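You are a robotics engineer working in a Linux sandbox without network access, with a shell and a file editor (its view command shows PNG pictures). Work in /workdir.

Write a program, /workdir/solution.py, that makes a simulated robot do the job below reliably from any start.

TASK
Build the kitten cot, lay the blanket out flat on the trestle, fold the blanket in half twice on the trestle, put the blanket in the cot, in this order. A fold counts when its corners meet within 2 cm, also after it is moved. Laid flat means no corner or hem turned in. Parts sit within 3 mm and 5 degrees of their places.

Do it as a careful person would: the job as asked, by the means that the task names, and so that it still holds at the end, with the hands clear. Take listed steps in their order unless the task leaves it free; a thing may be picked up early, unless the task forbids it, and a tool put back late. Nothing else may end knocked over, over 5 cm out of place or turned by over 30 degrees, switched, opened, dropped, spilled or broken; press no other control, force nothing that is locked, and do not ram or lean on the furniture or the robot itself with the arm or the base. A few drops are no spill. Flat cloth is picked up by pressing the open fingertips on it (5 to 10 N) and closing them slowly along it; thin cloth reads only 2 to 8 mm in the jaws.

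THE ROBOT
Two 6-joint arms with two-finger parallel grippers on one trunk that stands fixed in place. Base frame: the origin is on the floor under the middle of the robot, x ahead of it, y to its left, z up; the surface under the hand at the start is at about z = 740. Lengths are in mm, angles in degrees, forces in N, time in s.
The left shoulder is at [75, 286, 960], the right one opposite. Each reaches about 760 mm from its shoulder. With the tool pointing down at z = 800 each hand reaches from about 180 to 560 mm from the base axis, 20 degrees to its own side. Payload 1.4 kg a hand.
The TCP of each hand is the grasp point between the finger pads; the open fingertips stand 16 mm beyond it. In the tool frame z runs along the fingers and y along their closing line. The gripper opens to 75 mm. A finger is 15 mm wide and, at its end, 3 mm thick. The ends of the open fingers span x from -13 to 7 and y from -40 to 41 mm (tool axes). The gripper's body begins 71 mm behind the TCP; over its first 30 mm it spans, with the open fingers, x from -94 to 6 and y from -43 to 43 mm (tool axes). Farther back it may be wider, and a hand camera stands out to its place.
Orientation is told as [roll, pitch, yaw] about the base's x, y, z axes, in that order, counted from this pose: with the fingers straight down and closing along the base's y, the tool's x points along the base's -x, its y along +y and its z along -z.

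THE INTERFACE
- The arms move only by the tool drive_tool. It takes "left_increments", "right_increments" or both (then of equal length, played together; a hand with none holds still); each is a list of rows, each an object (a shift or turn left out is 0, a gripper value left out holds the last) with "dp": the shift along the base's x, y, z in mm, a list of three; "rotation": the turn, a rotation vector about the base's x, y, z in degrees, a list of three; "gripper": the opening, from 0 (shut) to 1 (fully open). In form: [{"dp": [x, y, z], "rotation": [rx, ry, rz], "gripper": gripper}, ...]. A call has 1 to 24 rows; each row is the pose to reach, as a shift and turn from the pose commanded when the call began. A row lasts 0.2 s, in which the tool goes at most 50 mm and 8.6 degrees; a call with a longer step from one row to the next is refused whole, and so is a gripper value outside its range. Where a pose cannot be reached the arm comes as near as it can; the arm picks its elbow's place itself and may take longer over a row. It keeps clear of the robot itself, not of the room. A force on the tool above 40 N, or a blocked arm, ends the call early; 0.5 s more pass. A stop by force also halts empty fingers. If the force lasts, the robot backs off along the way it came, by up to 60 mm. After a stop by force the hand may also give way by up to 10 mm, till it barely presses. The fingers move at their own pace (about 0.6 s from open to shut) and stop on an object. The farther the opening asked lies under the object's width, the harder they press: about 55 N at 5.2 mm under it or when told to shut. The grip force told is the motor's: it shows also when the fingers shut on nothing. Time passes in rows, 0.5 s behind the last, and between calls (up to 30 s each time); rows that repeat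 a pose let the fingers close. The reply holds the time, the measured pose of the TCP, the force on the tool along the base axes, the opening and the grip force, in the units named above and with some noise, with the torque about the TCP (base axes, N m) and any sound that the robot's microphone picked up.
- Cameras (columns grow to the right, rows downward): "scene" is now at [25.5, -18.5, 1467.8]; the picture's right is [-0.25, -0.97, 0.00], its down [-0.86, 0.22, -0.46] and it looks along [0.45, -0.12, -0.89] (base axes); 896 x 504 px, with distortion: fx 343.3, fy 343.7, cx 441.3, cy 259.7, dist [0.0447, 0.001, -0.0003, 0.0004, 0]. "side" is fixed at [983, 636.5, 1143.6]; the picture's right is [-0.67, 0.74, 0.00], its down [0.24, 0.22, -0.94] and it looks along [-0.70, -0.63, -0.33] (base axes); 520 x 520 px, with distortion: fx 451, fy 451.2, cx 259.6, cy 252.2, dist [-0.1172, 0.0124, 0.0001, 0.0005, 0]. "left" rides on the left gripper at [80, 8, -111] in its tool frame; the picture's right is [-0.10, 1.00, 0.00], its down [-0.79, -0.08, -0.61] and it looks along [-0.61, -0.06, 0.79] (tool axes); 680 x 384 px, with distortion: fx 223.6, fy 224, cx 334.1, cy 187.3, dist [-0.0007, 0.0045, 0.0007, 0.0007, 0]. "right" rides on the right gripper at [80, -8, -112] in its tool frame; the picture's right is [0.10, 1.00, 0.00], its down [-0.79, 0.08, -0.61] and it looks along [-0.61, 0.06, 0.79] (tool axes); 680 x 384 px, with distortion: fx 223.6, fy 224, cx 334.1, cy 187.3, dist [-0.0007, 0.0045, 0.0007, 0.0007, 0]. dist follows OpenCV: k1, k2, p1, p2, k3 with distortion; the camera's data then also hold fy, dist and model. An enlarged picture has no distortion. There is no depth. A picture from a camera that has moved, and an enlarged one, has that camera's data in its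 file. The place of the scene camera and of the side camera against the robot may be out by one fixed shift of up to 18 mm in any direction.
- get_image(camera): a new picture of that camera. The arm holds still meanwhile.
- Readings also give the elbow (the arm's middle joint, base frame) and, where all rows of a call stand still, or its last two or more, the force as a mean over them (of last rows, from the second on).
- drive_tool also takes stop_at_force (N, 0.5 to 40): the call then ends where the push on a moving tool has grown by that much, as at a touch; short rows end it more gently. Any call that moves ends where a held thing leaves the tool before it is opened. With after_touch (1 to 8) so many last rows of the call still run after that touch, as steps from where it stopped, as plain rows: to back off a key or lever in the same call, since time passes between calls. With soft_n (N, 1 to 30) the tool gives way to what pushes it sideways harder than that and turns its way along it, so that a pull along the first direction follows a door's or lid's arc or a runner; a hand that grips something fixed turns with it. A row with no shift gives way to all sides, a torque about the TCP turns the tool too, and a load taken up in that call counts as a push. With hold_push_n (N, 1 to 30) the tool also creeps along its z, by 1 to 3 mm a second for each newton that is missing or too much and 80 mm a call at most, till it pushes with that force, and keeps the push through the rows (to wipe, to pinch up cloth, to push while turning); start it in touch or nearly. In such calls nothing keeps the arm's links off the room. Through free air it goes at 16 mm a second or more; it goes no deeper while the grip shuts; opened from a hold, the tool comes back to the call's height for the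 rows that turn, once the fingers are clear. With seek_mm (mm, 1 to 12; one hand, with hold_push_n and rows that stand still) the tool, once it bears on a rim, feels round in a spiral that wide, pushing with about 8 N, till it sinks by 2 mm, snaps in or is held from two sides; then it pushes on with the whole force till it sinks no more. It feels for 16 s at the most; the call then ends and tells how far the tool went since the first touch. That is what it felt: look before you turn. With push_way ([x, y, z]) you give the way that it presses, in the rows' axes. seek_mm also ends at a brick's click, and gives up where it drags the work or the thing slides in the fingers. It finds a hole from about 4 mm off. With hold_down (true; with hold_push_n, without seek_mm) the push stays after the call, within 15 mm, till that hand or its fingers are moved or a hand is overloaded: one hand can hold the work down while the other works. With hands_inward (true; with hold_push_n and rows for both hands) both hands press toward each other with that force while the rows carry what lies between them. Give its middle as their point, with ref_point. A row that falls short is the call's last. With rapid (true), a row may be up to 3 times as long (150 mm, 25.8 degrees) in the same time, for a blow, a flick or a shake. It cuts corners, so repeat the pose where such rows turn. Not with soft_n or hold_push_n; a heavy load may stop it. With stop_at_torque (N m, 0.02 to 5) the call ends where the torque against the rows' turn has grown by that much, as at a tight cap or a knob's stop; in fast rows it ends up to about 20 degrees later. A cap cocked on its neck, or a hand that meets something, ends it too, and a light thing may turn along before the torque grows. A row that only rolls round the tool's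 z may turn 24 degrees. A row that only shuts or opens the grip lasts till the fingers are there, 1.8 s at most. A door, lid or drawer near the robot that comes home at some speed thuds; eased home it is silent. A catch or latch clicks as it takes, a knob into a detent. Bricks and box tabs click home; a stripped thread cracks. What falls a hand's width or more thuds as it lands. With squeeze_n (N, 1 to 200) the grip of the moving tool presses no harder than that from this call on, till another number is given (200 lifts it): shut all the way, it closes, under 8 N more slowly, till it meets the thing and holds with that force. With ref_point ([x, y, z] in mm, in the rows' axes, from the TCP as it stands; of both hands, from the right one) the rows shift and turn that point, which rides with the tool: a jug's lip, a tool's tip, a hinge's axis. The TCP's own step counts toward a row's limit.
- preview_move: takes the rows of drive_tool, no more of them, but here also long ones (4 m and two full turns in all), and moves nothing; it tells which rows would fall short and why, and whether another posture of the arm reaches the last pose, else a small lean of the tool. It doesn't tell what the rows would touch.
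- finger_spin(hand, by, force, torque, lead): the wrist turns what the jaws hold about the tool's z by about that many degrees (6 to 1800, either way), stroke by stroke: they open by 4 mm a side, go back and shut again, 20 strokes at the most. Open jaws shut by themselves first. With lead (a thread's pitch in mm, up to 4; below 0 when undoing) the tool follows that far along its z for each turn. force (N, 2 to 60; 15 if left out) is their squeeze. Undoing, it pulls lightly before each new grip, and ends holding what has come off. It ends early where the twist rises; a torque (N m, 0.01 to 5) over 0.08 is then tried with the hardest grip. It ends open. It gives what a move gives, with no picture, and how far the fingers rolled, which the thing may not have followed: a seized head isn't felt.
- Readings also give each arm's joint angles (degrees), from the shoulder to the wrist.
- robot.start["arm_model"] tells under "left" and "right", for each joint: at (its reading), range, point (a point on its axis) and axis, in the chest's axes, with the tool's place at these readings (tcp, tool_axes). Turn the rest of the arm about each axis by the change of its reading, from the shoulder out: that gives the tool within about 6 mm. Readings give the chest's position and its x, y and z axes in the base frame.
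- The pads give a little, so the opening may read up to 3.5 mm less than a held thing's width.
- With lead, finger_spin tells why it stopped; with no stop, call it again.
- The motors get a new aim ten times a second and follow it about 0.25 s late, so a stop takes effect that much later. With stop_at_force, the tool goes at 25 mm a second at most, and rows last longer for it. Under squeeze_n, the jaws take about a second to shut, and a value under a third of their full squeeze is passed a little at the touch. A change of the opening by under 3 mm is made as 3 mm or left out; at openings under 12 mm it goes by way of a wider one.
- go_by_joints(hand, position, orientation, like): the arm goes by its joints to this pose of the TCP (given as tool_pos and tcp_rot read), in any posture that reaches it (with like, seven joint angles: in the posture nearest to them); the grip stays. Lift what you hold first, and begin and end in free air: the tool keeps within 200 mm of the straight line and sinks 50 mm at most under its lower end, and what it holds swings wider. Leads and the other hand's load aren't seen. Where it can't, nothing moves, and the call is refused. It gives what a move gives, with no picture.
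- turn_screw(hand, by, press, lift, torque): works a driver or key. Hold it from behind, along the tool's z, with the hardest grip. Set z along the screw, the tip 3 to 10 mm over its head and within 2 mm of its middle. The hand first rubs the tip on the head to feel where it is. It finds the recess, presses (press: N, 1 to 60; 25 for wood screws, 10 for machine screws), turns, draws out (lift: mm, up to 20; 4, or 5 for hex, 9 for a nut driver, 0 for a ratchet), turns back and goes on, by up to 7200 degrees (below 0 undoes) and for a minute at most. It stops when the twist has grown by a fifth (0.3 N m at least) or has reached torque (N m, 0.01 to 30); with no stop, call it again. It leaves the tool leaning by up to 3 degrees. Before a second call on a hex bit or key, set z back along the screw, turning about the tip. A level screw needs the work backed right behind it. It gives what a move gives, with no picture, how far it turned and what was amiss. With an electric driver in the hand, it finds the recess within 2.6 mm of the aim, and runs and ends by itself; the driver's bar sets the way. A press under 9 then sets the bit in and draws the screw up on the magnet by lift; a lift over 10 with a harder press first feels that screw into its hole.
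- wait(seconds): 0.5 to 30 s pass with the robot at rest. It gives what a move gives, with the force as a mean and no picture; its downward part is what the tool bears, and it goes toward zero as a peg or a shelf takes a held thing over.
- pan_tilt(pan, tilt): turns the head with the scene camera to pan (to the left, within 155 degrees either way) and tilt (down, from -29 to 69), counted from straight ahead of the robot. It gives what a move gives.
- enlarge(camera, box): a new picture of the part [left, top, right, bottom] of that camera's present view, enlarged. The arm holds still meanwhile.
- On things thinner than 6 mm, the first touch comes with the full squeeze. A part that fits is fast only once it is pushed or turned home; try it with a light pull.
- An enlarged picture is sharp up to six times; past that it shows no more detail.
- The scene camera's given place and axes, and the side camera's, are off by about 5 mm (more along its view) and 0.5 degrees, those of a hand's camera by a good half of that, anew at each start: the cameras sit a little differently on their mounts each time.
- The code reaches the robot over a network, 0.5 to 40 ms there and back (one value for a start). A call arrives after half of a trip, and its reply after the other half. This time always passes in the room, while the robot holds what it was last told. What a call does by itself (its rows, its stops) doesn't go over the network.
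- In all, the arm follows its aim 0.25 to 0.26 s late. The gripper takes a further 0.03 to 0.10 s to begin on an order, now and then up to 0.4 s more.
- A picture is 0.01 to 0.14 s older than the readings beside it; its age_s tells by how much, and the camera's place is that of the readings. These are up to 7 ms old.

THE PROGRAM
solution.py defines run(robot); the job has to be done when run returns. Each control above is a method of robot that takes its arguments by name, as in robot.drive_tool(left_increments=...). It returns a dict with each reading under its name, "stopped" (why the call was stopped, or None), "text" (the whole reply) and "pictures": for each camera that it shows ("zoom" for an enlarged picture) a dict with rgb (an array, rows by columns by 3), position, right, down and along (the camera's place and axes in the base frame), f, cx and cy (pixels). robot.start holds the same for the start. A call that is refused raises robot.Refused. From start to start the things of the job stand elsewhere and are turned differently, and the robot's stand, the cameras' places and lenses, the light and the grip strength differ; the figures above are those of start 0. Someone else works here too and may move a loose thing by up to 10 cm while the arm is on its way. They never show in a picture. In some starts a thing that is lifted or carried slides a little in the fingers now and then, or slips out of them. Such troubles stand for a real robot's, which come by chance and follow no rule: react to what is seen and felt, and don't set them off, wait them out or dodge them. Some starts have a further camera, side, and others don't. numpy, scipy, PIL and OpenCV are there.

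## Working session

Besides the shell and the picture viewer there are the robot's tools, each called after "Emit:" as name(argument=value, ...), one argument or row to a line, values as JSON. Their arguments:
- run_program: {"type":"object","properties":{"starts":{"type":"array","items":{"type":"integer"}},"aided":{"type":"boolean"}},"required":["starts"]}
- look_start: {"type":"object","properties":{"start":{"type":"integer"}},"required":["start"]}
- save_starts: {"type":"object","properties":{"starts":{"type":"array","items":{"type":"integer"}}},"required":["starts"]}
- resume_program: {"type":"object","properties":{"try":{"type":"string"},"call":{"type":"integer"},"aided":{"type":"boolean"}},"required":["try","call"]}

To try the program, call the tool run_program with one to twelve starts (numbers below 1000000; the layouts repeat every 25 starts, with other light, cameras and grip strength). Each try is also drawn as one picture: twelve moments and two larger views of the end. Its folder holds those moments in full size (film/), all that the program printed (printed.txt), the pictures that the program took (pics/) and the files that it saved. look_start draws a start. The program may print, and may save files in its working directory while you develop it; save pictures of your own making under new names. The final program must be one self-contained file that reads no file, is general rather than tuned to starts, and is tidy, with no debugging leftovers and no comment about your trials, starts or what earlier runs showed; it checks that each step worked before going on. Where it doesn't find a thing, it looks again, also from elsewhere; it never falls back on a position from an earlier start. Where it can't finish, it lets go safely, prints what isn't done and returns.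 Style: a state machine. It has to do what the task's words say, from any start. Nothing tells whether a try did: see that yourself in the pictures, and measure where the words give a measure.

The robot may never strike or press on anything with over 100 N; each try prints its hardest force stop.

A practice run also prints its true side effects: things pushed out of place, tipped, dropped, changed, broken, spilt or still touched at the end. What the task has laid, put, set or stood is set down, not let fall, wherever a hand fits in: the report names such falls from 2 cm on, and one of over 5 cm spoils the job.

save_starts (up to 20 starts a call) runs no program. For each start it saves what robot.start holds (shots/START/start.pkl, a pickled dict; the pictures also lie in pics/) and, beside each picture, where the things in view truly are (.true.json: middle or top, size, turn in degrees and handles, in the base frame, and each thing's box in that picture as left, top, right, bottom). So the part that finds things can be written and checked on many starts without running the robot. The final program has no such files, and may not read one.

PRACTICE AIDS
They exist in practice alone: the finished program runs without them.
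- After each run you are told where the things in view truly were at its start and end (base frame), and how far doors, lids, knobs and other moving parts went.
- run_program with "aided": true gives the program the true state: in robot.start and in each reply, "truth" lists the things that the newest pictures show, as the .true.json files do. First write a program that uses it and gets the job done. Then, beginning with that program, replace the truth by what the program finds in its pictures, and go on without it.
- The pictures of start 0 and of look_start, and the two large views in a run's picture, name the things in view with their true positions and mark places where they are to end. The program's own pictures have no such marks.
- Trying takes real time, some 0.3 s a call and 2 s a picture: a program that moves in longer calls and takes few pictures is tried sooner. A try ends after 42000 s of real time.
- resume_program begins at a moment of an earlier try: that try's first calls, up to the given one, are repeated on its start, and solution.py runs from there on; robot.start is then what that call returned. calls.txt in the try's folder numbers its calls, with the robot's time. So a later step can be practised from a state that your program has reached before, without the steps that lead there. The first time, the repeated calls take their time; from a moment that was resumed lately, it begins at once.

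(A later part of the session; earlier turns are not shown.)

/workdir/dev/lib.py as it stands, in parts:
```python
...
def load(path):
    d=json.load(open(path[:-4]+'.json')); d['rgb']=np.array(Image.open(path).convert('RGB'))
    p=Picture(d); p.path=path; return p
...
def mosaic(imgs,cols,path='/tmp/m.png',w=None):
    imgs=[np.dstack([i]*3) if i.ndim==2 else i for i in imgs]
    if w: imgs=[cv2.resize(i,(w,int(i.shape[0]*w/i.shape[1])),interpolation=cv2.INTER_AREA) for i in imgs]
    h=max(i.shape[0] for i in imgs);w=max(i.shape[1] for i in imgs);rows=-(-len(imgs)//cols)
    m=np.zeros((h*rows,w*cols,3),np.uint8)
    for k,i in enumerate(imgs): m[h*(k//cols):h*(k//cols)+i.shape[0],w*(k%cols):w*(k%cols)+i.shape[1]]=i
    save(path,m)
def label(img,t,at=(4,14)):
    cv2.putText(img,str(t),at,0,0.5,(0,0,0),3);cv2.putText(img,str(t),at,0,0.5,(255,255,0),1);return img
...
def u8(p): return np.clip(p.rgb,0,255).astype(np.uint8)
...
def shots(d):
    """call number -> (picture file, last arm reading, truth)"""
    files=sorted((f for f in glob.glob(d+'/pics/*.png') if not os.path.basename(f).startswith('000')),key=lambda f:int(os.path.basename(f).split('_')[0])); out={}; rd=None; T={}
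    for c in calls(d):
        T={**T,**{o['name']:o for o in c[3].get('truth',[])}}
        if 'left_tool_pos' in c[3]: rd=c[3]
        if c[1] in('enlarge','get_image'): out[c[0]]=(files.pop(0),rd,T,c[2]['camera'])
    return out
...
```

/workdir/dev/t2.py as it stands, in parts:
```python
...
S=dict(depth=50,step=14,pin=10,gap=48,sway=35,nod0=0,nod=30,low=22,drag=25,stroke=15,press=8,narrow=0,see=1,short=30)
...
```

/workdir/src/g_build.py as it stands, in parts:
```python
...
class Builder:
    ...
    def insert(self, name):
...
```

```bash
cd /workdir; cat src/b_shapes.py
```

```text
# ---------------------------------------------------------------- rigid shapes and their outlines

def block(xs, ys, zs):
    return np.array(list(itertools.product(xs, ys, zs)), float)


def plate(outline, thickness=9.0):
    return np.array([(x, y, z) for x, z in outline for y in (-thickness / 2, thickness / 2)], float)


def mirrored(outline):
    return list(outline) + [(-x, z) for x, z in outline]


COT_FLOOR, POST_TOP, SLOT_Y, BOARD_HALF = 28.0, 85.0, 172.0, 134.0
COT = [block((-136, 136), (-188, 188), (20, COT_FLOOR))] + [
    part * (sx, sy, 1) for sx in (-1, 1) for sy in (-1, 1) for part in (
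        block((136, 147), (0, 157), (12, 59)), block((135.5, 149), (156.5, 188), (0, POST_TOP)),
        block((125.5, 136), (156.5, 166), (COT_FLOOR, POST_TOP)),
        block((125.5, 136), (178, 188), (COT_FLOOR, POST_TOP)))]
COT_BOXES = [block((-136, 136), (-188, 188), (0, COT_FLOOR))] + [
    part * (sx, 1, 1) for sx in (-1, 1) for part in (
        block((136, 147), (-157, 157), (0, 59)), block((125.5, 149), (156.5, 188), (0, POST_TOP)),
        block((125.5, 149), (-188, -156.5), (0, POST_TOP)))]
COT_RIM = np.r_[block((-149, 149), np.linspace(-188, 188, 9), [20]), block(np.linspace(-149, 149, 7), (-188, 188), [20])]
BOARDS = {
    "headboard": [plate(mirrored([(133, 0), (134, 5), (134, 61), (84.5, 111), (41, 114), (0, 115.5)]))]
    + [plate([(84.5 * s, 111), (75 * s, 149), (41 * s, 114), (60 * s, 100)]) for s in (-1, 1)],
    "footboard": [plate(mirrored([(133, 0), (134, 5), (134, 61), (67, 67.5), (0, 70)]))],
}
PAW = np.array([0.0, 0.0, 72.0])
SEATS = {"headboard": shift(0, SLOT_Y, COT_FLOOR), "footboard": shift(0, -SLOT_Y, COT_FLOOR)}
RACK = block((-80, 80), (-47, 47), (0, 26))
EMPTY_RACK = [block((-80, 80), (-47, 47), (0, 6))] + [block((-75, 75), (y - 4, y + 4), (6, 26)) for y in (-35, -15, 15, 35)]
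RACK_SLOT = {"headboard": shift(0, 25, 6), "footboard": shift(0, -25, 6)}
LEAFLET = [np.array([(x, y, z) for x in (-210, 210) for y, z in ((0, 0), (3, 0), (133, 265), (136, 265))], float)]
FOOT_LINE = block(np.linspace(-210, 210, 15), [0], [0])


def gripper_shape(hand, gap):
    """The finger ends and the hand camera, and the parts of the hand that may hide them."""
    inner, side = gap / 2 + 0.3, SIDE[hand]
    levels = ((15.4, -5.6, 2.1), (-12.6, -29.4, 7.5), (-28.6, -43.1, 14.5))
    parts = [np.array([(x, s * y, z) for z, back, thickness in pair for x in (back, 5.9)
                       for y in (inner, inner + thickness)])
             for s in (-1, 1) for pair in zip(levels, levels[1:])]
    along, right = unit([-0.61, -0.061 * side, 0.79]), unit([-0.1 * side, 0.995, 0])
    parts.append(block(*[(-10.1, 10.1)] * 3) @ [right, np.cross(along, right), along] + (86.5, 8.2 * side, -121.6))
    rest = [block((-96, 6), (s * inner, s * (inner + 18)), (-55, -27)) for s in (-1, 1)]
    rest += [block((-98, 8), (-inner - 24, inner + 24), (-78, -50)), block((-92, -10), (-33, 33), (-230, -70)),
             block((-20, 72), (5 * side - 7, 5 * side + 7), (-128, -112))]
    return parts, rest


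def tints(rgb, blur=0.8):
    """Log ratios of red and of blue to green, which shade hardly changes."""
    logs = np.log(cv2.GaussianBlur(rgb.astype(np.float32), (0, 0), blur) + 6.0)
    return logs[..., 0] - logs[..., 1], logs[..., 2] - logs[..., 1]


def wooden(picture):
    red, blue = tints(picture.rgb)
    return np.clip(np.minimum(red, -0.1 - blue + np.maximum(0.3 - red, 0)) / 0.5, -0.5, 0.5)


def colourless(picture):
    red, blue = tints(picture.rgb)
    return -np.clip(np.hypot(red - 0.01, 0.5 * (blue + 0.05)) / 0.24, 0.0, 1.0)


def dark_grey(picture):
    plain, light = colourless(picture), cv2.GaussianBlur(picture.rgb[..., 1], (0, 0), 0.8)
    level = np.percentile(light[plain >= np.percentile(plain, 85)], 50)
    return np.minimum(plain, -np.clip((light / level - 1.4) / 0.8, 0.0, 1.0))


def looks(picture):
    """Tints and brightness together, for a grey thing before any background."""
    red, blue = tints(picture.rgb)
    return np.dstack([red, 0.7 * blue, 0.6 * np.log(cv2.GaussianBlur(picture.rgb[..., 1], (0, 0), 0.8) + 20)])


def hull_of(picture, points):
    pixels = np.clip(picture.pixels(points), -1e4, 1e4)
    order = cv2.convexHull(pixels.astype(np.float32), returnPoints=False).ravel()
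    return order, pixels[order]


def within(hull, pixels, margin=0.0):
    edges = np.roll(hull, -1, 0) - hull
    normals = unit(np.stack([edges[:, 1], -edges[:, 0]], 1))
    return (pixels @ normals.T - (hull * normals).sum(1)).max(1) <= margin


def outline(picture, parts, pose, covers=(), spacing=4.0):
    """Points on the visible silhouette of convex parts: in the shape, in the picture, and normals."""
    hulls = [hull_of(picture, apply(pose, part)) for part in parts]
    points, normals = [np.zeros((0, 3))], [np.zeros((0, 2))]
    for part, (order, hull) in zip(parts, hulls):
        for a, b, edge in zip(part[order], part[np.roll(order, -1)], np.roll(hull, -1, 0) - hull):
            count = min(int(norm(edge) / spacing), 300)
            points.append(a + np.outer((np.arange(count) + 0.5) / max(count, 1), b - a))
            normals.append(np.tile(unit([edge[1], -edge[0]]), (count, 1)))
    points, normals = np.concatenate(points), np.concatenate(normals)
    pixels = picture.pixels(apply(pose, points))
    keep = picture.shows(pixels, 3) & (sample(picture.hidden.view(np.uint8), pixels) == 0)
    for _, hull in hulls:
        keep &= ~within(hull, pixels + 2.0 * normals)
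    for cover in covers:
        keep &= ~within(hull_of(picture, cover)[1], pixels, 3.0)
    return points[keep], pixels[keep], normals[keep]


def contrast(image, pixels, normals, width=1.5):
    """The step in an image from outside an outline to inside; for looks, any step that has grey inside."""
    inside = sample(image, pixels - width * normals)
    step = inside - sample(image, pixels + width * normals)
    if image.ndim == 2:
        return step
    size = norm(ndimage.uniform_filter1d(step, 5, axis=0))
    return size / (size + 0.05) * np.clip(1.6 - norm(inside[..., :2] - (0.02, -0.04)) / 0.2, 0, 1) - 0.15


def best_offset(image, pixels, normals, reach):
    """The shift of an outline in the picture that gives it the most contrast."""
    step = max(1.0, reach / 14.0)
    grid = np.mgrid[-reach:reach + 1:step, -reach:reach + 1:step].reshape(2, -1).T
    some = slice(None, None, max(1, len(pixels) // 200))
    scores = contrast(cv2.GaussianBlur(image, (0, 0), 0.6 * step), pixels[some, None] + grid,
                      normals[some, None], 1.0 + step).mean(0)
    return grid[np.argmax(scores * (1 - 0.1 * (norm(grid) / reach) ** 2))]


def nearest_edges(image, pixels, normals, reach):
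    """Distance along each normal to the best edge, and its strength."""
    steps = np.arange(-np.ceil(reach) - 1, np.ceil(reach) + 2)
    response = contrast(image, pixels[:, None] + steps[:, None] * normals[:, None], normals[:, None])
    best = 1 + np.argmax((response * (1 - 0.4 * (steps / steps[-1]) ** 2))[:, 1:-1], 1)
    before, peak, after = (response[np.arange(len(best)), best + i] for i in (-1, 0, 1))
    fraction = np.clip(0.5 * (after - before) / np.maximum(2 * peak - before - after, 1e-3), -1, 1)
    return steps[best] + fraction, peak


def fit_shape(views, pose, reaches, loose, covers=(), swelling=0.01):
    """Refines a shape's pose on its outline in views of (picture, image, parts).

    reaches (mm) say how far off it may be in each round, loose its spread in degrees and mm (own axes),
    swelling by how many pixels blur may widen it. Gives the pose and the share of the outline that lies on an edge.
    """
    centre = np.concatenate(views[0][2]).mean(0)
    spread = np.concatenate([np.broadcast_to(s, 3) for s in loose] + [np.full(len(views), swelling)])

    def moved(change):
        return pose @ frame(turn(change[:3]), centre + change[3:6]) @ shift(-centre)

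    change, support = np.zeros(len(spread)), 0.0
    for stage, share in enumerate((0.5, 0.35, 0.2, 0.1, 0.05, 0.0)):
        matches = []
        for index, (picture, image, parts) in enumerate(views):
            points, pixels, normals = outline(picture, parts, moved(change), covers)
            if len(points) < 10:
                continue
            span = reaches[0] * picture.focal[0] / norm(apply(pose, centre) - picture.eye)
            if stage == 0:
                pixels = pixels + best_offset(image, pixels, normals, span)
            offsets, strength = nearest_edges(image, pixels, normals, 2.0 + share * span)
            weights = np.clip((strength - 0.1) / 0.3, 0, 1) * picture.shows(pixels, 3)
            matches.append((index, picture, points, pixels + offsets[:, None] * normals, normals, weights))
        if not matches:
            return pose, 0.0

        def misses(trial):
            placed = moved(trial)
            return np.concatenate([((picture.pixels(apply(placed, points)) - goals) * normals).sum(1) + trial[6 + index]
                                   for index, picture, points, goals, normals, _ in matches])

        weights = np.concatenate([match[-1] for match in matches])
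        for softness in (8.0, 4.0, 2.0, 1.0, 1.0) if stage else (100.0, 16.0, 8.0, 4.0, 2.0):
            miss = misses(change)
            slopes = np.stack([(misses(change + 0.01 * step) - miss) / 0.01 for step in np.eye(len(change))], 1)
            weighted = slopes.T * (0.2 * weights / (1 + (miss / softness) ** 2))
            change -= np.linalg.solve(weighted @ slopes + np.diag(spread ** -2.0),
                                      weighted @ miss + change / spread ** 2)
        support = np.mean((weights > 0.3) & (np.abs(misses(change)) < 1.5))
    if reaches[1:]:
        return fit_shape(views, moved(change), reaches[1:], loose, covers, swelling)
    return moved(change), support


def fill(picture, solids, scale=1.0):
    """The pixels that convex solids take up."""
    mask = np.zeros((picture.size[::-1] * scale).astype(int), np.uint8)
    for solid in solids:
        cv2.fillConvexPoly(mask, (hull_of(picture, solid)[1] * scale * 8).astype(np.int32), 1, shift=3)
    return mask.view(bool)


def search_shape(picture, parts, evidence, places, yaws):
    """The standing pose in which a shape covers the most evidence, and the mean evidence there."""
    rng = np.random.default_rng(0)
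    sizes = np.array([np.prod(np.sort(np.ptp(part, axis=0))[1:]) for part in parts])
    inner = np.array([rng.dirichlet(np.full(len(parts[i]), 0.15)) @ parts[i]
                      for i in rng.choice(len(parts), 50, p=sizes / sizes.sum())])
    soft = cv2.GaussianBlur(evidence, (0, 0), 1.5)
    scores = np.array([sample(soft, picture.pixels(places[:, None] + inner @ turn(EZ, yaw).T)).mean(1)
                       for yaw in yaws])

    def placed(guess):
        return frame(turn(EZ, guess[2] / 2), at_height(guess, TABLE_Z))

    def covered(guess):
        return evidence[fill(picture, [apply(placed(guess), part) for part in parts])]

    rows, columns = np.unravel_index(np.argsort(-scores, axis=None)[:300], scores.shape)
    guesses = sorted((np.r_[places[j, :2], 2 * yaws[i]] for i, j in zip(rows, columns)),
                     key=lambda guess: -covered(guess).sum())
    best = min((optimize.minimize(lambda guess: -covered(guess).sum(), guess, method="Nelder-Mead", options={
        "initial_simplex": guess + np.r_[np.zeros((1, 3)), 15 * np.eye(3)], "xatol": 0.5, "fatol": 5, "maxfev": 150})
        for guess in guesses[:12:3]), key=lambda result: result.fun).x
    return placed(best), covered(best).sum() / max(len(covered(best)), 1)
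```

```bash
cd /workdir; cat > /tmp/a.py <<'EOF'
import sys; sys.path.insert(0,'/workdir/dev')
from lib import *
d='runs/126_start209'; S=shots(d)
ims=[np.array(Image.open(f'{d}/{f}')) for f in ('d018_board.jpg','d022_board.jpg','d024_board.jpg')]
for n in (144,163,170): ims.append(label(u8(load(S[n][0])),n))
mosaic(ims,3,w=600)
print([ (n,S[n][3]) for n in S if 139<n<180])
EOF
rm -f /tmp/m.png; python3 /tmp/a.py
```

```text
[(140, 'scene'), (143, 'scene'), (144, 'left'), (145, 'scene'), (147, 'scene'), (148, 'left'), (151, 'scene'), (152, 'left'), (153, 'scene'), (155, 'scene'), (156, 'left'), (161, 'scene'), (162, 'scene'), (163, 'left'), (164, 'scene'), (168, 'scene'), (169, 'scene'), (170, 'left'), (171, 'scene'), (176, 'scene'), (177, 'scene'), (178, 'scene'), (179, 'scene')]
```

View /tmp/m.png

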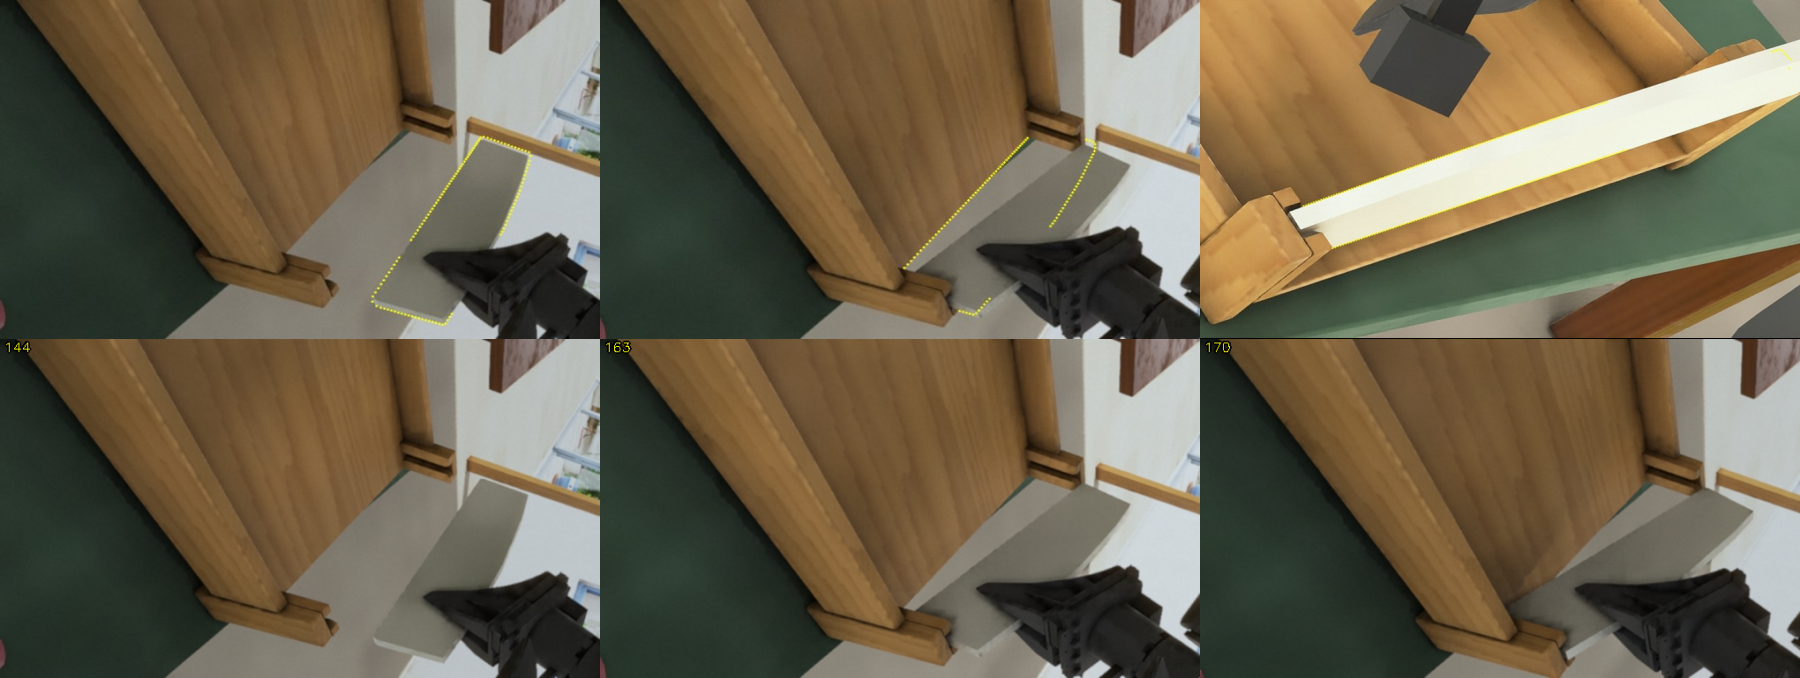

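```bash
cd /workdir; cat > dev/ins.py <<'EOF'
import sys,glob,re,numpy as np
def arr(l): return [np.array(x.split(),float) for x in re.findall(r'\[([-\d. e]+)\]',l.split(']',1)[1])]
for run in sys.argv[1:]:
  for f in sorted(glob.glob(f'/workdir/runs/{run}_start*/log.txt')):
    cur=None
    for l in open(f):
        if '] fetch ' in l:
            if cur: print(cur,'...')
            w=l.split(); a=arr(l); cur=f"{f.split('/')[3][:3]}/{f.split('/')[3][9:]:>3} {w[4][0]} {w[5][0]} {w[6]} g({a[0][0]:.0f},{a[0][2]:.0f},{np.degrees(np.arctan2(a[1][0],-a[1][2])):.0f})"
        if not cur: continue
        if '] meeting ' in l:
            a=arr(l); cur+=f" >{l.split()[4]} ({a[3][0]:.0f},{a[3][2]:.0f},{np.degrees(np.arctan2(a[4][0],-a[4][2])):.0f})"
        if '] lookout ' in l: cur+=f" L{arr(l)[0].astype(int).tolist()} |"
        if '] state ' in l and 'TRUE' in l: a=arr(l); cur+=f" {a[1][2]:.0f}/{l.split()[-1]}"
        if l.startswith('TROUBLE'): cur+=' !'+l[8:22]
        if '] seat ' in l: print(cur,'SEAT',l.split('seat')[1].strip()); cur=None
    if cur: print(cur[:300],'...')
EOF
for r in $(grep -l "] seat " runs/*/log.txt | cut -c6-8 | sort -u); do echo -n "$r:$(grep -l '] seat ' runs/${r}_*/log.txt | wc -l) "; done; echo; python3 dev/ins.py 126
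```

```text
014:5 015:9 016:9 017:11 055:12 074:5 076:2 121:12 126:11 
126/200 h l 7.22 g(60,103,0) >4.85 (-90,67,45) L[-343, -237, 222] | 88/0 48/8 24/1 0/0 SEAT 0.49 0.32 TRUE [-2.   0.2  0.5] 0.00 0
126/200 f l 6.19 g(120,22,0) >3.85 (-75,31,24) L[-312, 244, 231] | 93/0 49/7 33/1 0/0 SEAT 2.27 0.14 TRUE [-0.1 -0.1  0. ] 0.00 0
126/201 h l 6.70 g(60,103,11) >3.90 (-90,49,61) L[-409, -337, 239] | 86/1 50/8 30/1 0/0 SEAT 0.90 0.27 TRUE [-0.   0.3  0.5] 0.00 0
126/201 f l 4.97 g(-120,22,37) >2.91 (75,31,0) L[-265, 220, 156] | 94/1 52/8 28/1 1/0 SEAT 3.23 0.78 TRUE [-0.  -0.1  0. ] 0.00 0
126/202 h l 5.43 g(60,103,11) >2.80 (-90,67,73) L[-462, -352, 225] | 84/1 56/8 22/0 2/0 SEAT 0.36 0.29 TRUE [1.7 0.  0.5] 0.00 0
126/202 f r 7.55 g(-30,49,45) >24.77 (-105,22,96) !no clear way f !the hands can' !the hands can' !the hands can' !the hands can' !the hands can' >24.99 (-105,22,96) !stopped in row >2.29 (45,31,0) !stopped in row >2.43 (45,31,0) !stopped in row >2.47 (15,31,0) !stopped in row >2.21 (0,31,11) !stopp ...
126/204 h l 7.09 g(30,94,11) >4.35 (-90,49,73) L[-441, -267, 222] | 78/10 42/7 46/4 48/4 46/5 50/4 38/4 26/4 !the headboard  >10.98 (60,85,-61) >2.76 (-75,94,61) !the cot is not !the cot is not !the cot is not !the cot is not !the cot is not !the cot is not !the cot is not !the cot is not !the cot i ...
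126/205 h l 6.99 g(60,103,11) >4.47 (-105,49,45) L[-373, -225, 222] | 88/1 50/8 32/2 2/0 SEAT 0.50 0.24 TRUE [-0.6 -0.8  0.5] 0.00 0
126/205 f l 6.09 g(-105,31,24) >3.63 (75,40,-11) L[-241, 201, 170] | 95/1 52/7 29/1 0/0 SEAT 2.12 0.53 TRUE [-0.9  0.5  0. ] 0.00 0
126/207 h l 6.04 g(60,103,11) >3.72 (-90,58,61) L[-430, -373, 225] | 76/4 56/9 46/5 60/1 52/8 30/1 0/0 SEAT 1.00 0.24 TRUE [-1.2 -0.2  0.5] 0.00 0
126/207 f l 17.76 g(105,22,0) >16.00 (-105,49,0) !a pose was out >17.29 (-105,49,0) L[-333, 317, 241] | 86/2 51/8 30/1 1/1 SEAT 6.88 0.66 TRUE [ 0.2 -0.5  0. ] 0.00 0
126/209 h l 5.47 g(60,103,0) >2.76 (-75,67,61) L[-411, -228, 215] | 90/1 76/9 54/8 32/1 0/1 SEAT 0.86 0.25 TRUE [-1.   0.   0.5] 0.00 0
126/209 f l 6.26 g(120,22,0) >3.69 (-75,31,24) L[-330, 317, 264] | 92/1 48/7 40/8 30/13 SEAT 10.86 1.39 TRUE [ 1.5 -5.1 29. ] -3.00 13
126/210 h l 8.38 g(60,103,11) >4.75 (-105,49,45) L[-380, -265, 259] | 96/1 48/7 28/1 0/1 SEAT 0.60 0.19 TRUE [-0.   0.3  0.5] 0.00 0
126/210 f l 5.67 g(-105,31,45) >2.71 (75,31,0) L[-259, 215, 203] | 97/1 52/8 31/2 1/1 SEAT 3.27 0.38 TRUE [1.9 0.6 0. ] 0.00 0
126/211 h r 3.49 g(-90,67,73) L[-526, -516, 253] | 102/2 52/8 24/0 0/0 SEAT 0.13 0.26 TRUE [-1.3 -0.6  0.5] 0.00 0
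126/211 f l 4.79 g(-120,22,45) >2.58 (45,31,0) L[-347, 220, 217] | 88/1 51/8 34/1 1/1 SEAT 3.67 0.42 TRUE [ 1.3 -0.   0. ] 0.00 0
126/212 h l 7.02 g(60,103,11) >4.68 (-75,94,73) L[-464, -358, 225] | 86/1 52/8 26/1 0/0 SEAT 0.71 0.22 TRUE [2.  1.  0.5] 0.00 0
126/212 f r 1.74 g(-60,40,37) L[-391, 292, 243] | 98/1 52/8 30/1 3/1 SEAT 3.43 0.69 TRUE [-1.5  1.   0. ] 0.00 0
126/213 h l 7.94 g(60,103,0) >4.01 (-75,94,73) L[-441, -323, 208] | 90/0 52/7 34/1 0/0 SEAT 0.49 0.32 TRUE [-0.7 -0.1  0.5] 0.00 0
126/213 f l 7.08 g(105,31,0) >4.67 (-90,31,24) L[-323, 307, 228] | 96/1 52/8 43/7 42/7 44/7 71/1 47/8 32/0 !the footboard  L[-225, 282, 142] | 95/0 52/7 31/1 2/1 72/2 51/8 75/1 51/8 !the footboard  L[-255, 285, 236] | 97/0 50/7 31/1 0/0 SEAT 5.47 1.57 TRUE [ 0.2 -0.2  0. ] 0.00 0
126/214 h l 5.29 g(60,103,11) >3.17 (-90,58,61) L[-436, -278, 218] | 88/2 46/7 30/1 0/1 SEAT 0.78 0.19 TRUE [-1.3  0.   0.5] 0.00 0
126/214 f l 7.96 g(-120,22,11) >5.57 (75,40,0) L[-290, 300, 177] | 91/1 50/8 29/0 0/0 SEAT 3.15 0.99 TRUE [0.3 0.2 0. ] 0.00 0
```

```bash
cd /workdir; python3 dev/ins.py 121 055 | cut -c1-210; grep -nE "state|view|board foot" runs/126_start213/log.txt | tail -62 | cut -c1-150 | grep -v "view" | head -40
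```

```text
121/103 h l 11.54 g(-75,103,11) >10.20 (75,76,-61) >2.00 (-75,85,61) L[224, -363, 221] | 86/1 56/8 34/1 2/0 SEAT 0.70 0.39 TRUE [-1.   0.7  0.5] 0.00 0
121/103 f l 6.08 g(105,31,-11) >3.79 (-60,31,24) !the other hand >3.33 (-75,31,24) L[-146, 368, 223] | 91/1 48/8 34/1 0/0 SEAT 2.14 0.59 TRUE [-1.   0.1  0. ] 0.00 0
121/104 h l 6.61 g(60,103,11) >3.60 (-90,49,61) L[-395, -264, 222] | 82/4 50/8 34/1 4/1 SEAT 0.55 0.37 TRUE [-1.1 -0.2  0.5] 0.00 0
121/104 f l 5.95 g(-105,31,37) >3.25 (75,31,0) L[-257, 234, 181] | 95/1 51/8 30/0 1/1 SEAT 4.64 0.76 TRUE [-1.   0.9  0. ] 0.00 0
121/106 h l 11.40 g(-75,103,11) >10.34 (75,85,-37) >1.93 (-75,85,73) L[-125, -302, 194] | 80/1 78/10 62/9 34/1 2/0 SEAT 0.74 0.36 TRUE [ 0.4 -0.4  0.5] 0.00 0
121/106 f l 6.08 g(120,22,0) >3.86 (-75,31,24) L[-236, 248, 171] | 94/1 53/7 34/1 0/1 SEAT 4.40 0.78 TRUE [-0.4  0.4  0. ] 0.00 0
121/108 h l 1.43 g(-90,67,61) L[-14, -387, 206] | 88/2 64/8 32/1 4/0 SEAT 1.10 0.35 TRUE [-0.9 -0.2  0.5] 0.00 0
121/108 f l 1.48 g(-45,40,37) L[-22, -302, 212] | 98/1 59/8 31/1 0/0 SEAT 2.08 0.35 TRUE [-0.5 -1.3  0. ] 0.00 0
121/116 h l 6.72 g(60,103,0) >2.62 (-90,67,45) L[-333, 361, 240] | 94/1 70/6 50/7 28/1 0/0 SEAT 0.52 0.32 TRUE [ 1.2 -0.3  0.5] -1.00 0
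121/116 f l 9.15 g(-90,31,11) >5.80 (75,40,-11) L[-221, 242, 188] | 91/0 53/8 33/1 2/0 SEAT 3.45 2.24 TRUE [1. 0. 0.] 0.00 0
121/117 h l 8.49 g(60,103,11) >5.29 (-90,58,61) L[-429, -316, 208] | 86/6 56/7 26/1 0/0 SEAT 0.38 0.37 TRUE [0.6 0.3 0.5] 0.00 0
121/117 f l 6.22 g(-120,22,24) >3.38 (75,31,0) L[-310, 306, 228] | 96/0 53/7 29/1 0/0 SEAT 5.30 0.95 TRUE [-0.1  0.6  0. ] 0.00 0
121/118 h l 17.84 g(-30,103,11) >14.44 (-90,49,61) !a pose was out L[-405, -269, 222] | 84/1 54/8 32/1 0/0 SEAT 0.65 0.31 TRUE [0.  0.7 0.5] 0.00 0
121/118 f l 4.82 g(-120,22,45) >2.52 (60,31,0) L[-270, 229, 181] | 89/1 51/7 30/1 2/1 SEAT 3.19 0.59 TRUE [-1.  -0.1  0. ] 0.00 0
121/119 h l 5.26 g(60,103,11) >2.29 (-75,85,84) L[-501, -300, 223] | 84/1 52/7 24/1 0/0 SEAT 0.34 0.29 TRUE [0.1 0.9 0.5] 0.00 0
121/119 f l 7.02 g(105,22,0) >4.77 (-90,31,24) L[-447, 273, 257] | 87/2 54/8 29/1 2/1 SEAT 4.39 1.07 TRUE [ 2.  -0.2  0. ] 0.00 0
121/120 h l 5.54 g(60,103,11) >3.01 (-90,67,73) L[-458, -366, 225] | 88/5 76/9 56/7 28/0 0/0 SEAT 0.80 0.33 TRUE [-2.1  0.6  0.5] 0.00 0
121/120 f l 7.97 g(-120,22,11) >5.74 (75,31,0) L[-369, 297, 246] | 91/1 55/2 50/6 55/5 45/8 47/8 46/9 44/9 !the footboard  >10.32 (-90,22,96) >2.11 (45,31,11) L[-393, 286, 157] | 98/1 51/8 26/1 1/0 SEAT 3.72 0.
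121/121 h r 2.12 g(-75,94,45) L[-448, -365, 298] | 94/1 46/8 30/1 2/1 SEAT 0.76 0.25 TRUE [-0.  -0.1  0.5] 0.00 0
121/121 f r 1.48 g(-45,40,37) L[-358, 287, 247] | 94/3 51/8 31/1 0/0 SEAT 4.16 0.15 TRUE [0.  0.1 0. ] 0.00 0
121/122 h l 5.67 g(60,103,11) >3.47 (-105,58,61) L[-390, 250, 234] | 90/1 76/9 52/7 34/1 0/0 SEAT 0.46 0.30 TRUE [-2.   0.2  0.5] 0.00 0
121/122 f l 7.77 g(-105,31,24) >5.75 (75,40,0) L[-254, 347, 204] | 95/1 65/4 67/4 64/4 62/3 61/3 66/4 61/3 !the footboard  L[-245, 215, 171] | 102/1 56/3 58/2 58/3 61/3 59/3 57/3 58/3 !the footboard  L[-202, 29
121/124 h l 5.91 g(60,103,0) >2.95 (-90,67,61) L[-422, -311, 217] | 82/6 76/9 76/9 48/7 28/1 0/0 SEAT 0.80 0.22 TRUE [ 2.  -0.7  0.5] 0.00 0
121/124 f l 6.99 g(105,22,0) >5.16 (-90,31,24) L[-400, 260, 189] | 79/11 50/8 31/0 0/1 66/2 49/7 31/1 1/0 !the footboard  L[-402, 278, 277] | 94/0 50/8 32/1 1/1 SEAT 3.78 0.35 TRUE [-0.2  1.3  0. ] 0.00 0
055/  0 h l 6.72 g(60,103,0) >4.50 (-90,67,45) L[-346, -241, 222] | 88/1 48/8 30/1 0/1 SEAT 0.80 0.34 TRUE [-2.   0.2  0.5] 0.00 0
055/  0 f l 6.23 g(120,22,0) >3.88 (-75,31,24) L[-273, 280, 231] | 82/7 49/7 31/1 3/1 SEAT 3.85 1.11 TRUE [-1.  -0.3  0. ] 0.00 0
055/  1 h l 5.55 g(60,103,11) >3.13 (-90,58,61) L[-395, -264, 211] | 92/2 54/8 34/1 2/0 SEAT 0.55 0.36 TRUE [1.9 0.3 0.5] 0.00 0
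055/  1 f l 5.12 g(-120,22,45) >2.69 (45,31,0) L[-293, 230, 197] | 90/1 50/7 28/1 2/1 SEAT 4.64 0.50 TRUE [ 1. -0.  0.] 0.00 0
055/ 10 h l 7.36 g(60,103,11) >4.51 (-105,49,45) >10.24 (60,85,-61) >2.66 (-75,76,37) L[-375, -363, 223] | 90/2 74/7 50/8 30/2 2/1 SEAT 1.34 0.31 TRUE [-0.1 -0.7  0.5] 0.00 0
055/ 10 f l 5.01 g(-120,22,45) >2.56 (60,31,0) L[-287, 235, 185] | 101/1 52/7 30/1 4/2 SEAT 3.29 0.78 TRUE [-0.   0.1  0. ] 0.00 0
055/ 11 h r 2.89 g(-90,67,73) L[-426, -222, 204] | 98/1 58/8 48/4 36/0 0/0 SEAT 0.58 0.31 TRUE [-0.8 -0.3  0.5] 0.00 0
055/ 11 f l 5.10 g(-120,22,45) >2.83 (45,31,0) L[-342, 278, 268] | 88/2 63/3 63/3 61/2 60/2 57/2 56/2 55/2 !the footboard  >10.20 (-90,22,96) >2.15 (0,31,0) L[-395, 394, 242] | 95/1 51/8 28/0 0/0 SEAT 2.52 0.14
055/ 13 h l 7.06 g(60,103,11) >4.28 (-105,49,45) L[-443, -334, 303] | 94/1 50/8 34/1 0/0 SEAT 0.53 0.28 TRUE [0.6 0.5 0.5] 0.00 0
055/ 13 f l 7.22 g(105,22,0) >5.03 (-90,31,24) L[-303, 269, 228] | 96/0 49/8 29/1 0/1 57/4 52/8 42/7 29/13 !stopped in row L[-215, 274, 142] | 110/11 50/3 42/7 30/1 0/0 SEAT 5.05 2.68 TRUE [0.5 0.  0. ] 0.00 0
055/ 14 h l 5.76 g(60,103,11) >3.45 (-90,49,61) L[-419, -269, 222] | 92/3 46/7 30/1 2/1 SEAT 0.73 0.16 TRUE [-0.9  1.   0.5] 0.00 0
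055/ 14 f l 6.46 g(-120,22,11) >4.22 (75,40,-11) !the other hand >4.20 (75,40,-11) !the other hand >4.04 (75,40,-11) !the other hand >3.84 (75,40,-11) !the other hand >4.05 (75,40,-11) !the other hand >3.81 (75
055/ 19 h l 5.22 g(60,103,11) >2.56 (-75,94,84) L[-491, -305, 224] | 84/4 50/7 20/1 0/0 SEAT 0.26 0.28 TRUE [-0.  -0.3  0.5] 0.00 0
055/ 19 f l 7.01 g(105,22,0) >4.71 (-90,31,24) L[-415, 234, 244] | 92/1 53/8 29/0 3/1 0/1 SEAT 5.24 0.61 TRUE [2.1 1.2 0. ] 0.00 0
055/  2 h l 5.67 g(60,103,11) >3.01 (-90,49,61) L[-489, -323, 225] | 94/1 52/8 30/1 0/0 SEAT 0.66 0.41 TRUE [0.6 0.5 0.5] 0.00 0
055/  2 f r 6.74 g(-45,49,45) L[-395, 320, 244] | 91/1 51/7 29/0 2/1 SEAT 4.96 0.85 TRUE [-0.6 -0.5  0. ] 0.00 0
055/  4 h l 7.38 g(45,103,11) >3.40 (-90,49,61) L[-408, -271, 222] | 92/3 52/8 32/1 0/0 SEAT 0.52 0.34 TRUE [-0.   0.3  0.5] 0.00 0
055/  4 f l 5.17 g(-120,22,37) >2.91 (60,31,0) L[-274, 227, 181] | 88/4 50/7 34/2 2/1 SEAT 4.67 0.57 TRUE [1. 1. 0.] 0.00 0
055/  5 h r 3.64 g(-60,94,73) L[-359, -252, 165] | 98/1 50/7 30/1 0/0 SEAT 0.87 0.25 TRUE [-0.5  0.7  0.5] 0.00 0
055/  5 f l 5.90 g(-105,31,24) >3.42 (75,40,-11) L[-247, 285, 173] | 95/1 51/8 29/1 2/1 SEAT 2.55 1.10 TRUE [-0.3 -0.4  0. ] 0.00 0
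055/  7 h l 5.59 g(60,103,0) >2.67 (-75,94,73) L[-436, -380, 225] | 70/11 70/1 74/8 54/8 28/2 0/0 SEAT 0.75 0.16 TRUE [-0.  -0.1  0.5] 0.00 0
055/  7 f l 7.15 g(105,31,0) >4.45 (-90,31,24) L[-349, 221, 226] | 78/6 52/8 31/1 1/0 SEAT 4.03 0.76 TRUE [0.  0.1 0. ] 0.00 0
055/  9 h l 5.37 g(60,103,0) >2.34 (-75,76,61) L[-421, -285, 218] | 90/2 50/7 30/1 0/0 SEAT 0.93 0.29 TRUE [-1.9  1.1  0.5] 0.00 0
055/  9 f l 6.40 g(120,22,0) >4.12 (-75,31,24) L[-344, 275, 177] | 86/7 53/8 29/0 0/1 SEAT 5.83 0.87 TRUE [ 2.  -0.2  0. ] 0.00 0
148:[187 t=246.5 r=372] state [ 0.  -2.3 73.  -0.  -2.9 67.9] TRUE [-3.3 -3.  71. ] 0.00 1 
150:[190 t=248.1 r=375] board footboard 0.94 [-2.9  0.3  0.7] [ 0.1 -0.   0.3] ERR [-0.2  1.2  1.1] 0.07 d026_board.jpg
154:[195 t=252.4 r=384] board footboard 0.87 [-0.5 -0.5 -0.4] [ 0.  -0.1 -0.1] ERR [-0.6  1.6 -0.1] 0.17 d027_board.jpg
155:[196 t=252.4 r=385] state [-2.   0.  65.5 -4.6  0.8 28.9] TRUE [ 2.  -1.1 47. ] 0.00 8 
157:[199 t=253.7 r=388] board footboard 0.88 [-0.8  0.7 -0.7] [ 0.1  0.1 -0. ] ERR [-0.6  1.5  0. ] 0.15 d028_board.jpg
164:[207 t=260.2 r=402] board footboard 0.89 [ 1.7 -0.1  1.6] [-0.  -0.2  0.2] ERR [-0.8  0.6  0.5] -0.15 d029_board.jpg
165:[208 t=260.2 r=403] state [ 0.8  1.4 32.4  0.8  0.7 32.6] TRUE [ 1.6  0.2 32. ] 0.00 0 
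175:[217 t=271.6 r=423] board footboard 0.95 [-1.  -1.  -0.8] [ 0.4  0.  -0.1] ERR [-4.1  1.4  0. ] -0.24 d030_board.jpg
176:[218 t=271.6 r=424] state [-2.1 -1.3 95.3 -2.1 -2.5 94.8] TRUE [ 2.1 -3.3 95. ] 0.00 0 
178:[221 t=273.3 r=427] board footboard 1.00 [ 1.  -1.4  0.3] [ 0.  -0.1  0.3] ERR [-3.4 -0.6 -0.8] -0.36 d031_board.jpg
181:[225 t=277.7 r=435] board footboard 0.97 [ 0.9 -1.1 -0.8] [-0.  -0.1  0.3] ERR [-3.  -1.8 -1.1] 0.12 d032_board.jpg
182:[226 t=277.7 r=436] state [ 1.8 -3.  33.1 -0.6 -2.4 69.4] TRUE [-1.1 -0.7 52. ] 0.00 7 
184:[229 t=278.8 r=439] board footboard 0.96 [ 0.6 -1.  -0.1] [ 0.  -0.1 -0. ] ERR [-2.6 -2.3 -1.3] 0.19 d033_board.jpg
191:[237 t=285.4 r=452] board footboard 0.00 [0. 0. 0.] [0. 0. 0.] ERR [ 0.6 -1.9 -1.7] 0.74 d034_board.jpg
192:[238 t=285.4 r=453] state [-1.2 -3.3 30.3 -1.2  0.2 28.3] TRUE [-1.6  0.6 31. ] 0.00 1 
195:[244 t=289.8 r=464] board footboard 0.97 [-6.3 -2.4  2.2] [-0.3 -0.9  0.1] ERR [-8.7 -4.9  0.4] 0.65 d035_board.jpg
196:[245 t=289.8 r=465] state [-7.  -6.2  1.4 -7.  -3.2  3.5] TRUE [1.4 0.6 2. ] 0.00 1 
199:[249 t=292.4 r=470] board footboard 0.92 [ 3.8  6.4 -1.5] [ 0.5  1.3 -0.5] ERR [-2.9  1.  -0.2] 0.22 d036_board.jpg
200:[250 t=292.4 r=472] state [ 2.  14.5 76.1  1.8 10.8 67.7] TRUE [ 5.9 10.7 72. ] -1.00 2 
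202:[253 t=294.0 r=475] board footboard 0.83 [ 3.  -0.6 -0.2] [-0.4  0.3 -0.7] ERR [ 0.5 -0.6  0.1] -1.27 d037_board.jpg
208:[260 t=299.9 r=485] board footboard 0.87 [-0.6  1.3  0.4] [-0.3 -0.4  0.5] ERR [3.2 0.3 0.2] 0.71 d038_board.jpg
209:[261 t=299.9 r=487] state [ -8.6  -8.   70.7 -11.3  -4.7  32.4] TRUE [-8.1 -6.3 51. ] 0.00 8 
212:[265 t=301.7 r=491] board footboard 0.90 [ 1.  -2.7 -0.1] [ 0.1  0.4 -0.8] ERR [2.5 0.1 0.6] 0.35 d039_board.jpg
213:[266 t=301.7 r=493] state [ 0.  -3.4 78.  -0.  -6.4 73.2] TRUE [-1.9 -4.8 75. ] -1.00 1 
215:[269 t=303.4 r=496] board footboard 0.95 [-3.9  2.7 -0.6] [ 0.4 -0.5  1. ] ERR [-0.7  0.2  0.1] 1.08 d040_board.jpg
219:[274 t=307.8 r=505] board footboard 0.94 [0.3 1.2 1. ] [-0.1 -0.3  0.5] ERR [-1.4  1.7  1.1] 0.97 d041_board.jpg
220:[275 t=307.8 r=506] state [-1.4 -1.1 69.7 -3.6  3.4 35.1] TRUE [ 3.4 -0.6 51. ] 0.00 8 
222:[278 t=309.0 r=509] board footboard 0.92 [-0.9  0.2 -0.2] [-0.  -0.  -0.1] ERR [-0.8  1.2  0.9] 0.88 d042_board.jpg
236:[289 t=322.2 r=533] board footboard 0.88 [ 1.7 -2.4  1.5] [ 0.1  0.4 -0.4] ERR [-0.7  2.3  0.6] 0.44 d043_board.jpg
237:[290 t=322.2 r=534] state [-3.9  2.5 98.  -4.  -4.8 97.2] TRUE [-3.2 -3.3 97. ] -2.00 0 
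239:[293 t=324.1 r=538] board footboard 0.84 [ 0.6 -0.3 -0.2] [ 0.  -0.2 -0.1] ERR [0.2 1.2 0.9] 0.82 d044_board.jpg
242:[297 t=328.5 r=545] board footboard 0.95 [ 1.  -0.3  0.2] [ 0.  -0.1  0. ] ERR [0.4 1.4 0.4] 0.44 d045_board.jpg
243:[298 t=328.5 r=546] state [ 2.  -0.2 33.3 -0.3  1.9 68.1] TRUE [-4.1 -0.7 50. ] 0.00 7 
245:[301 t=329.6 r=549] board footboard 0.96 [ 0.3  0.2 -0.2] [-0.  -0.1  0.2] ERR [0.7 0.4 0.3] 0.56 d046_board.jpg
250:[307 t=334.7 r=560] board footboard 0.95 [ 3.4 -0.2 -0.8] [ 0.   0.2 -0.3] ERR [ 5.2 -1.1  0.2] 0.74 d047_board.jpg
251:[308 t=334.7 r=562] state [ 3.1 -0.  30.2  3.1 -1.3 32.3] TRUE [-2.3  0.7 31. ] -1.00 1 
254:[314 t=339.2 r=572] board footboard 0.98 [ 2.6 -0.7  0.6] [-0.2  0.   0. ] ERR [4.8 0.4 0.7] 0.16 d048_board.jpg
255:[315 t=339.2 r=573] state [ 5.1 -0.2  0.4  5.1  0.5  0.9] TRUE [ 0.2 -0.2  0. ] 0.00 0 
259:[321 t=352.4 r=591] board footboard 1.00 [-1.5  0.5  5.2] [ 0.   1.6 -0. ] ERR [-0.8  0.7  5.2] -0.03 d049_board.jpg
```

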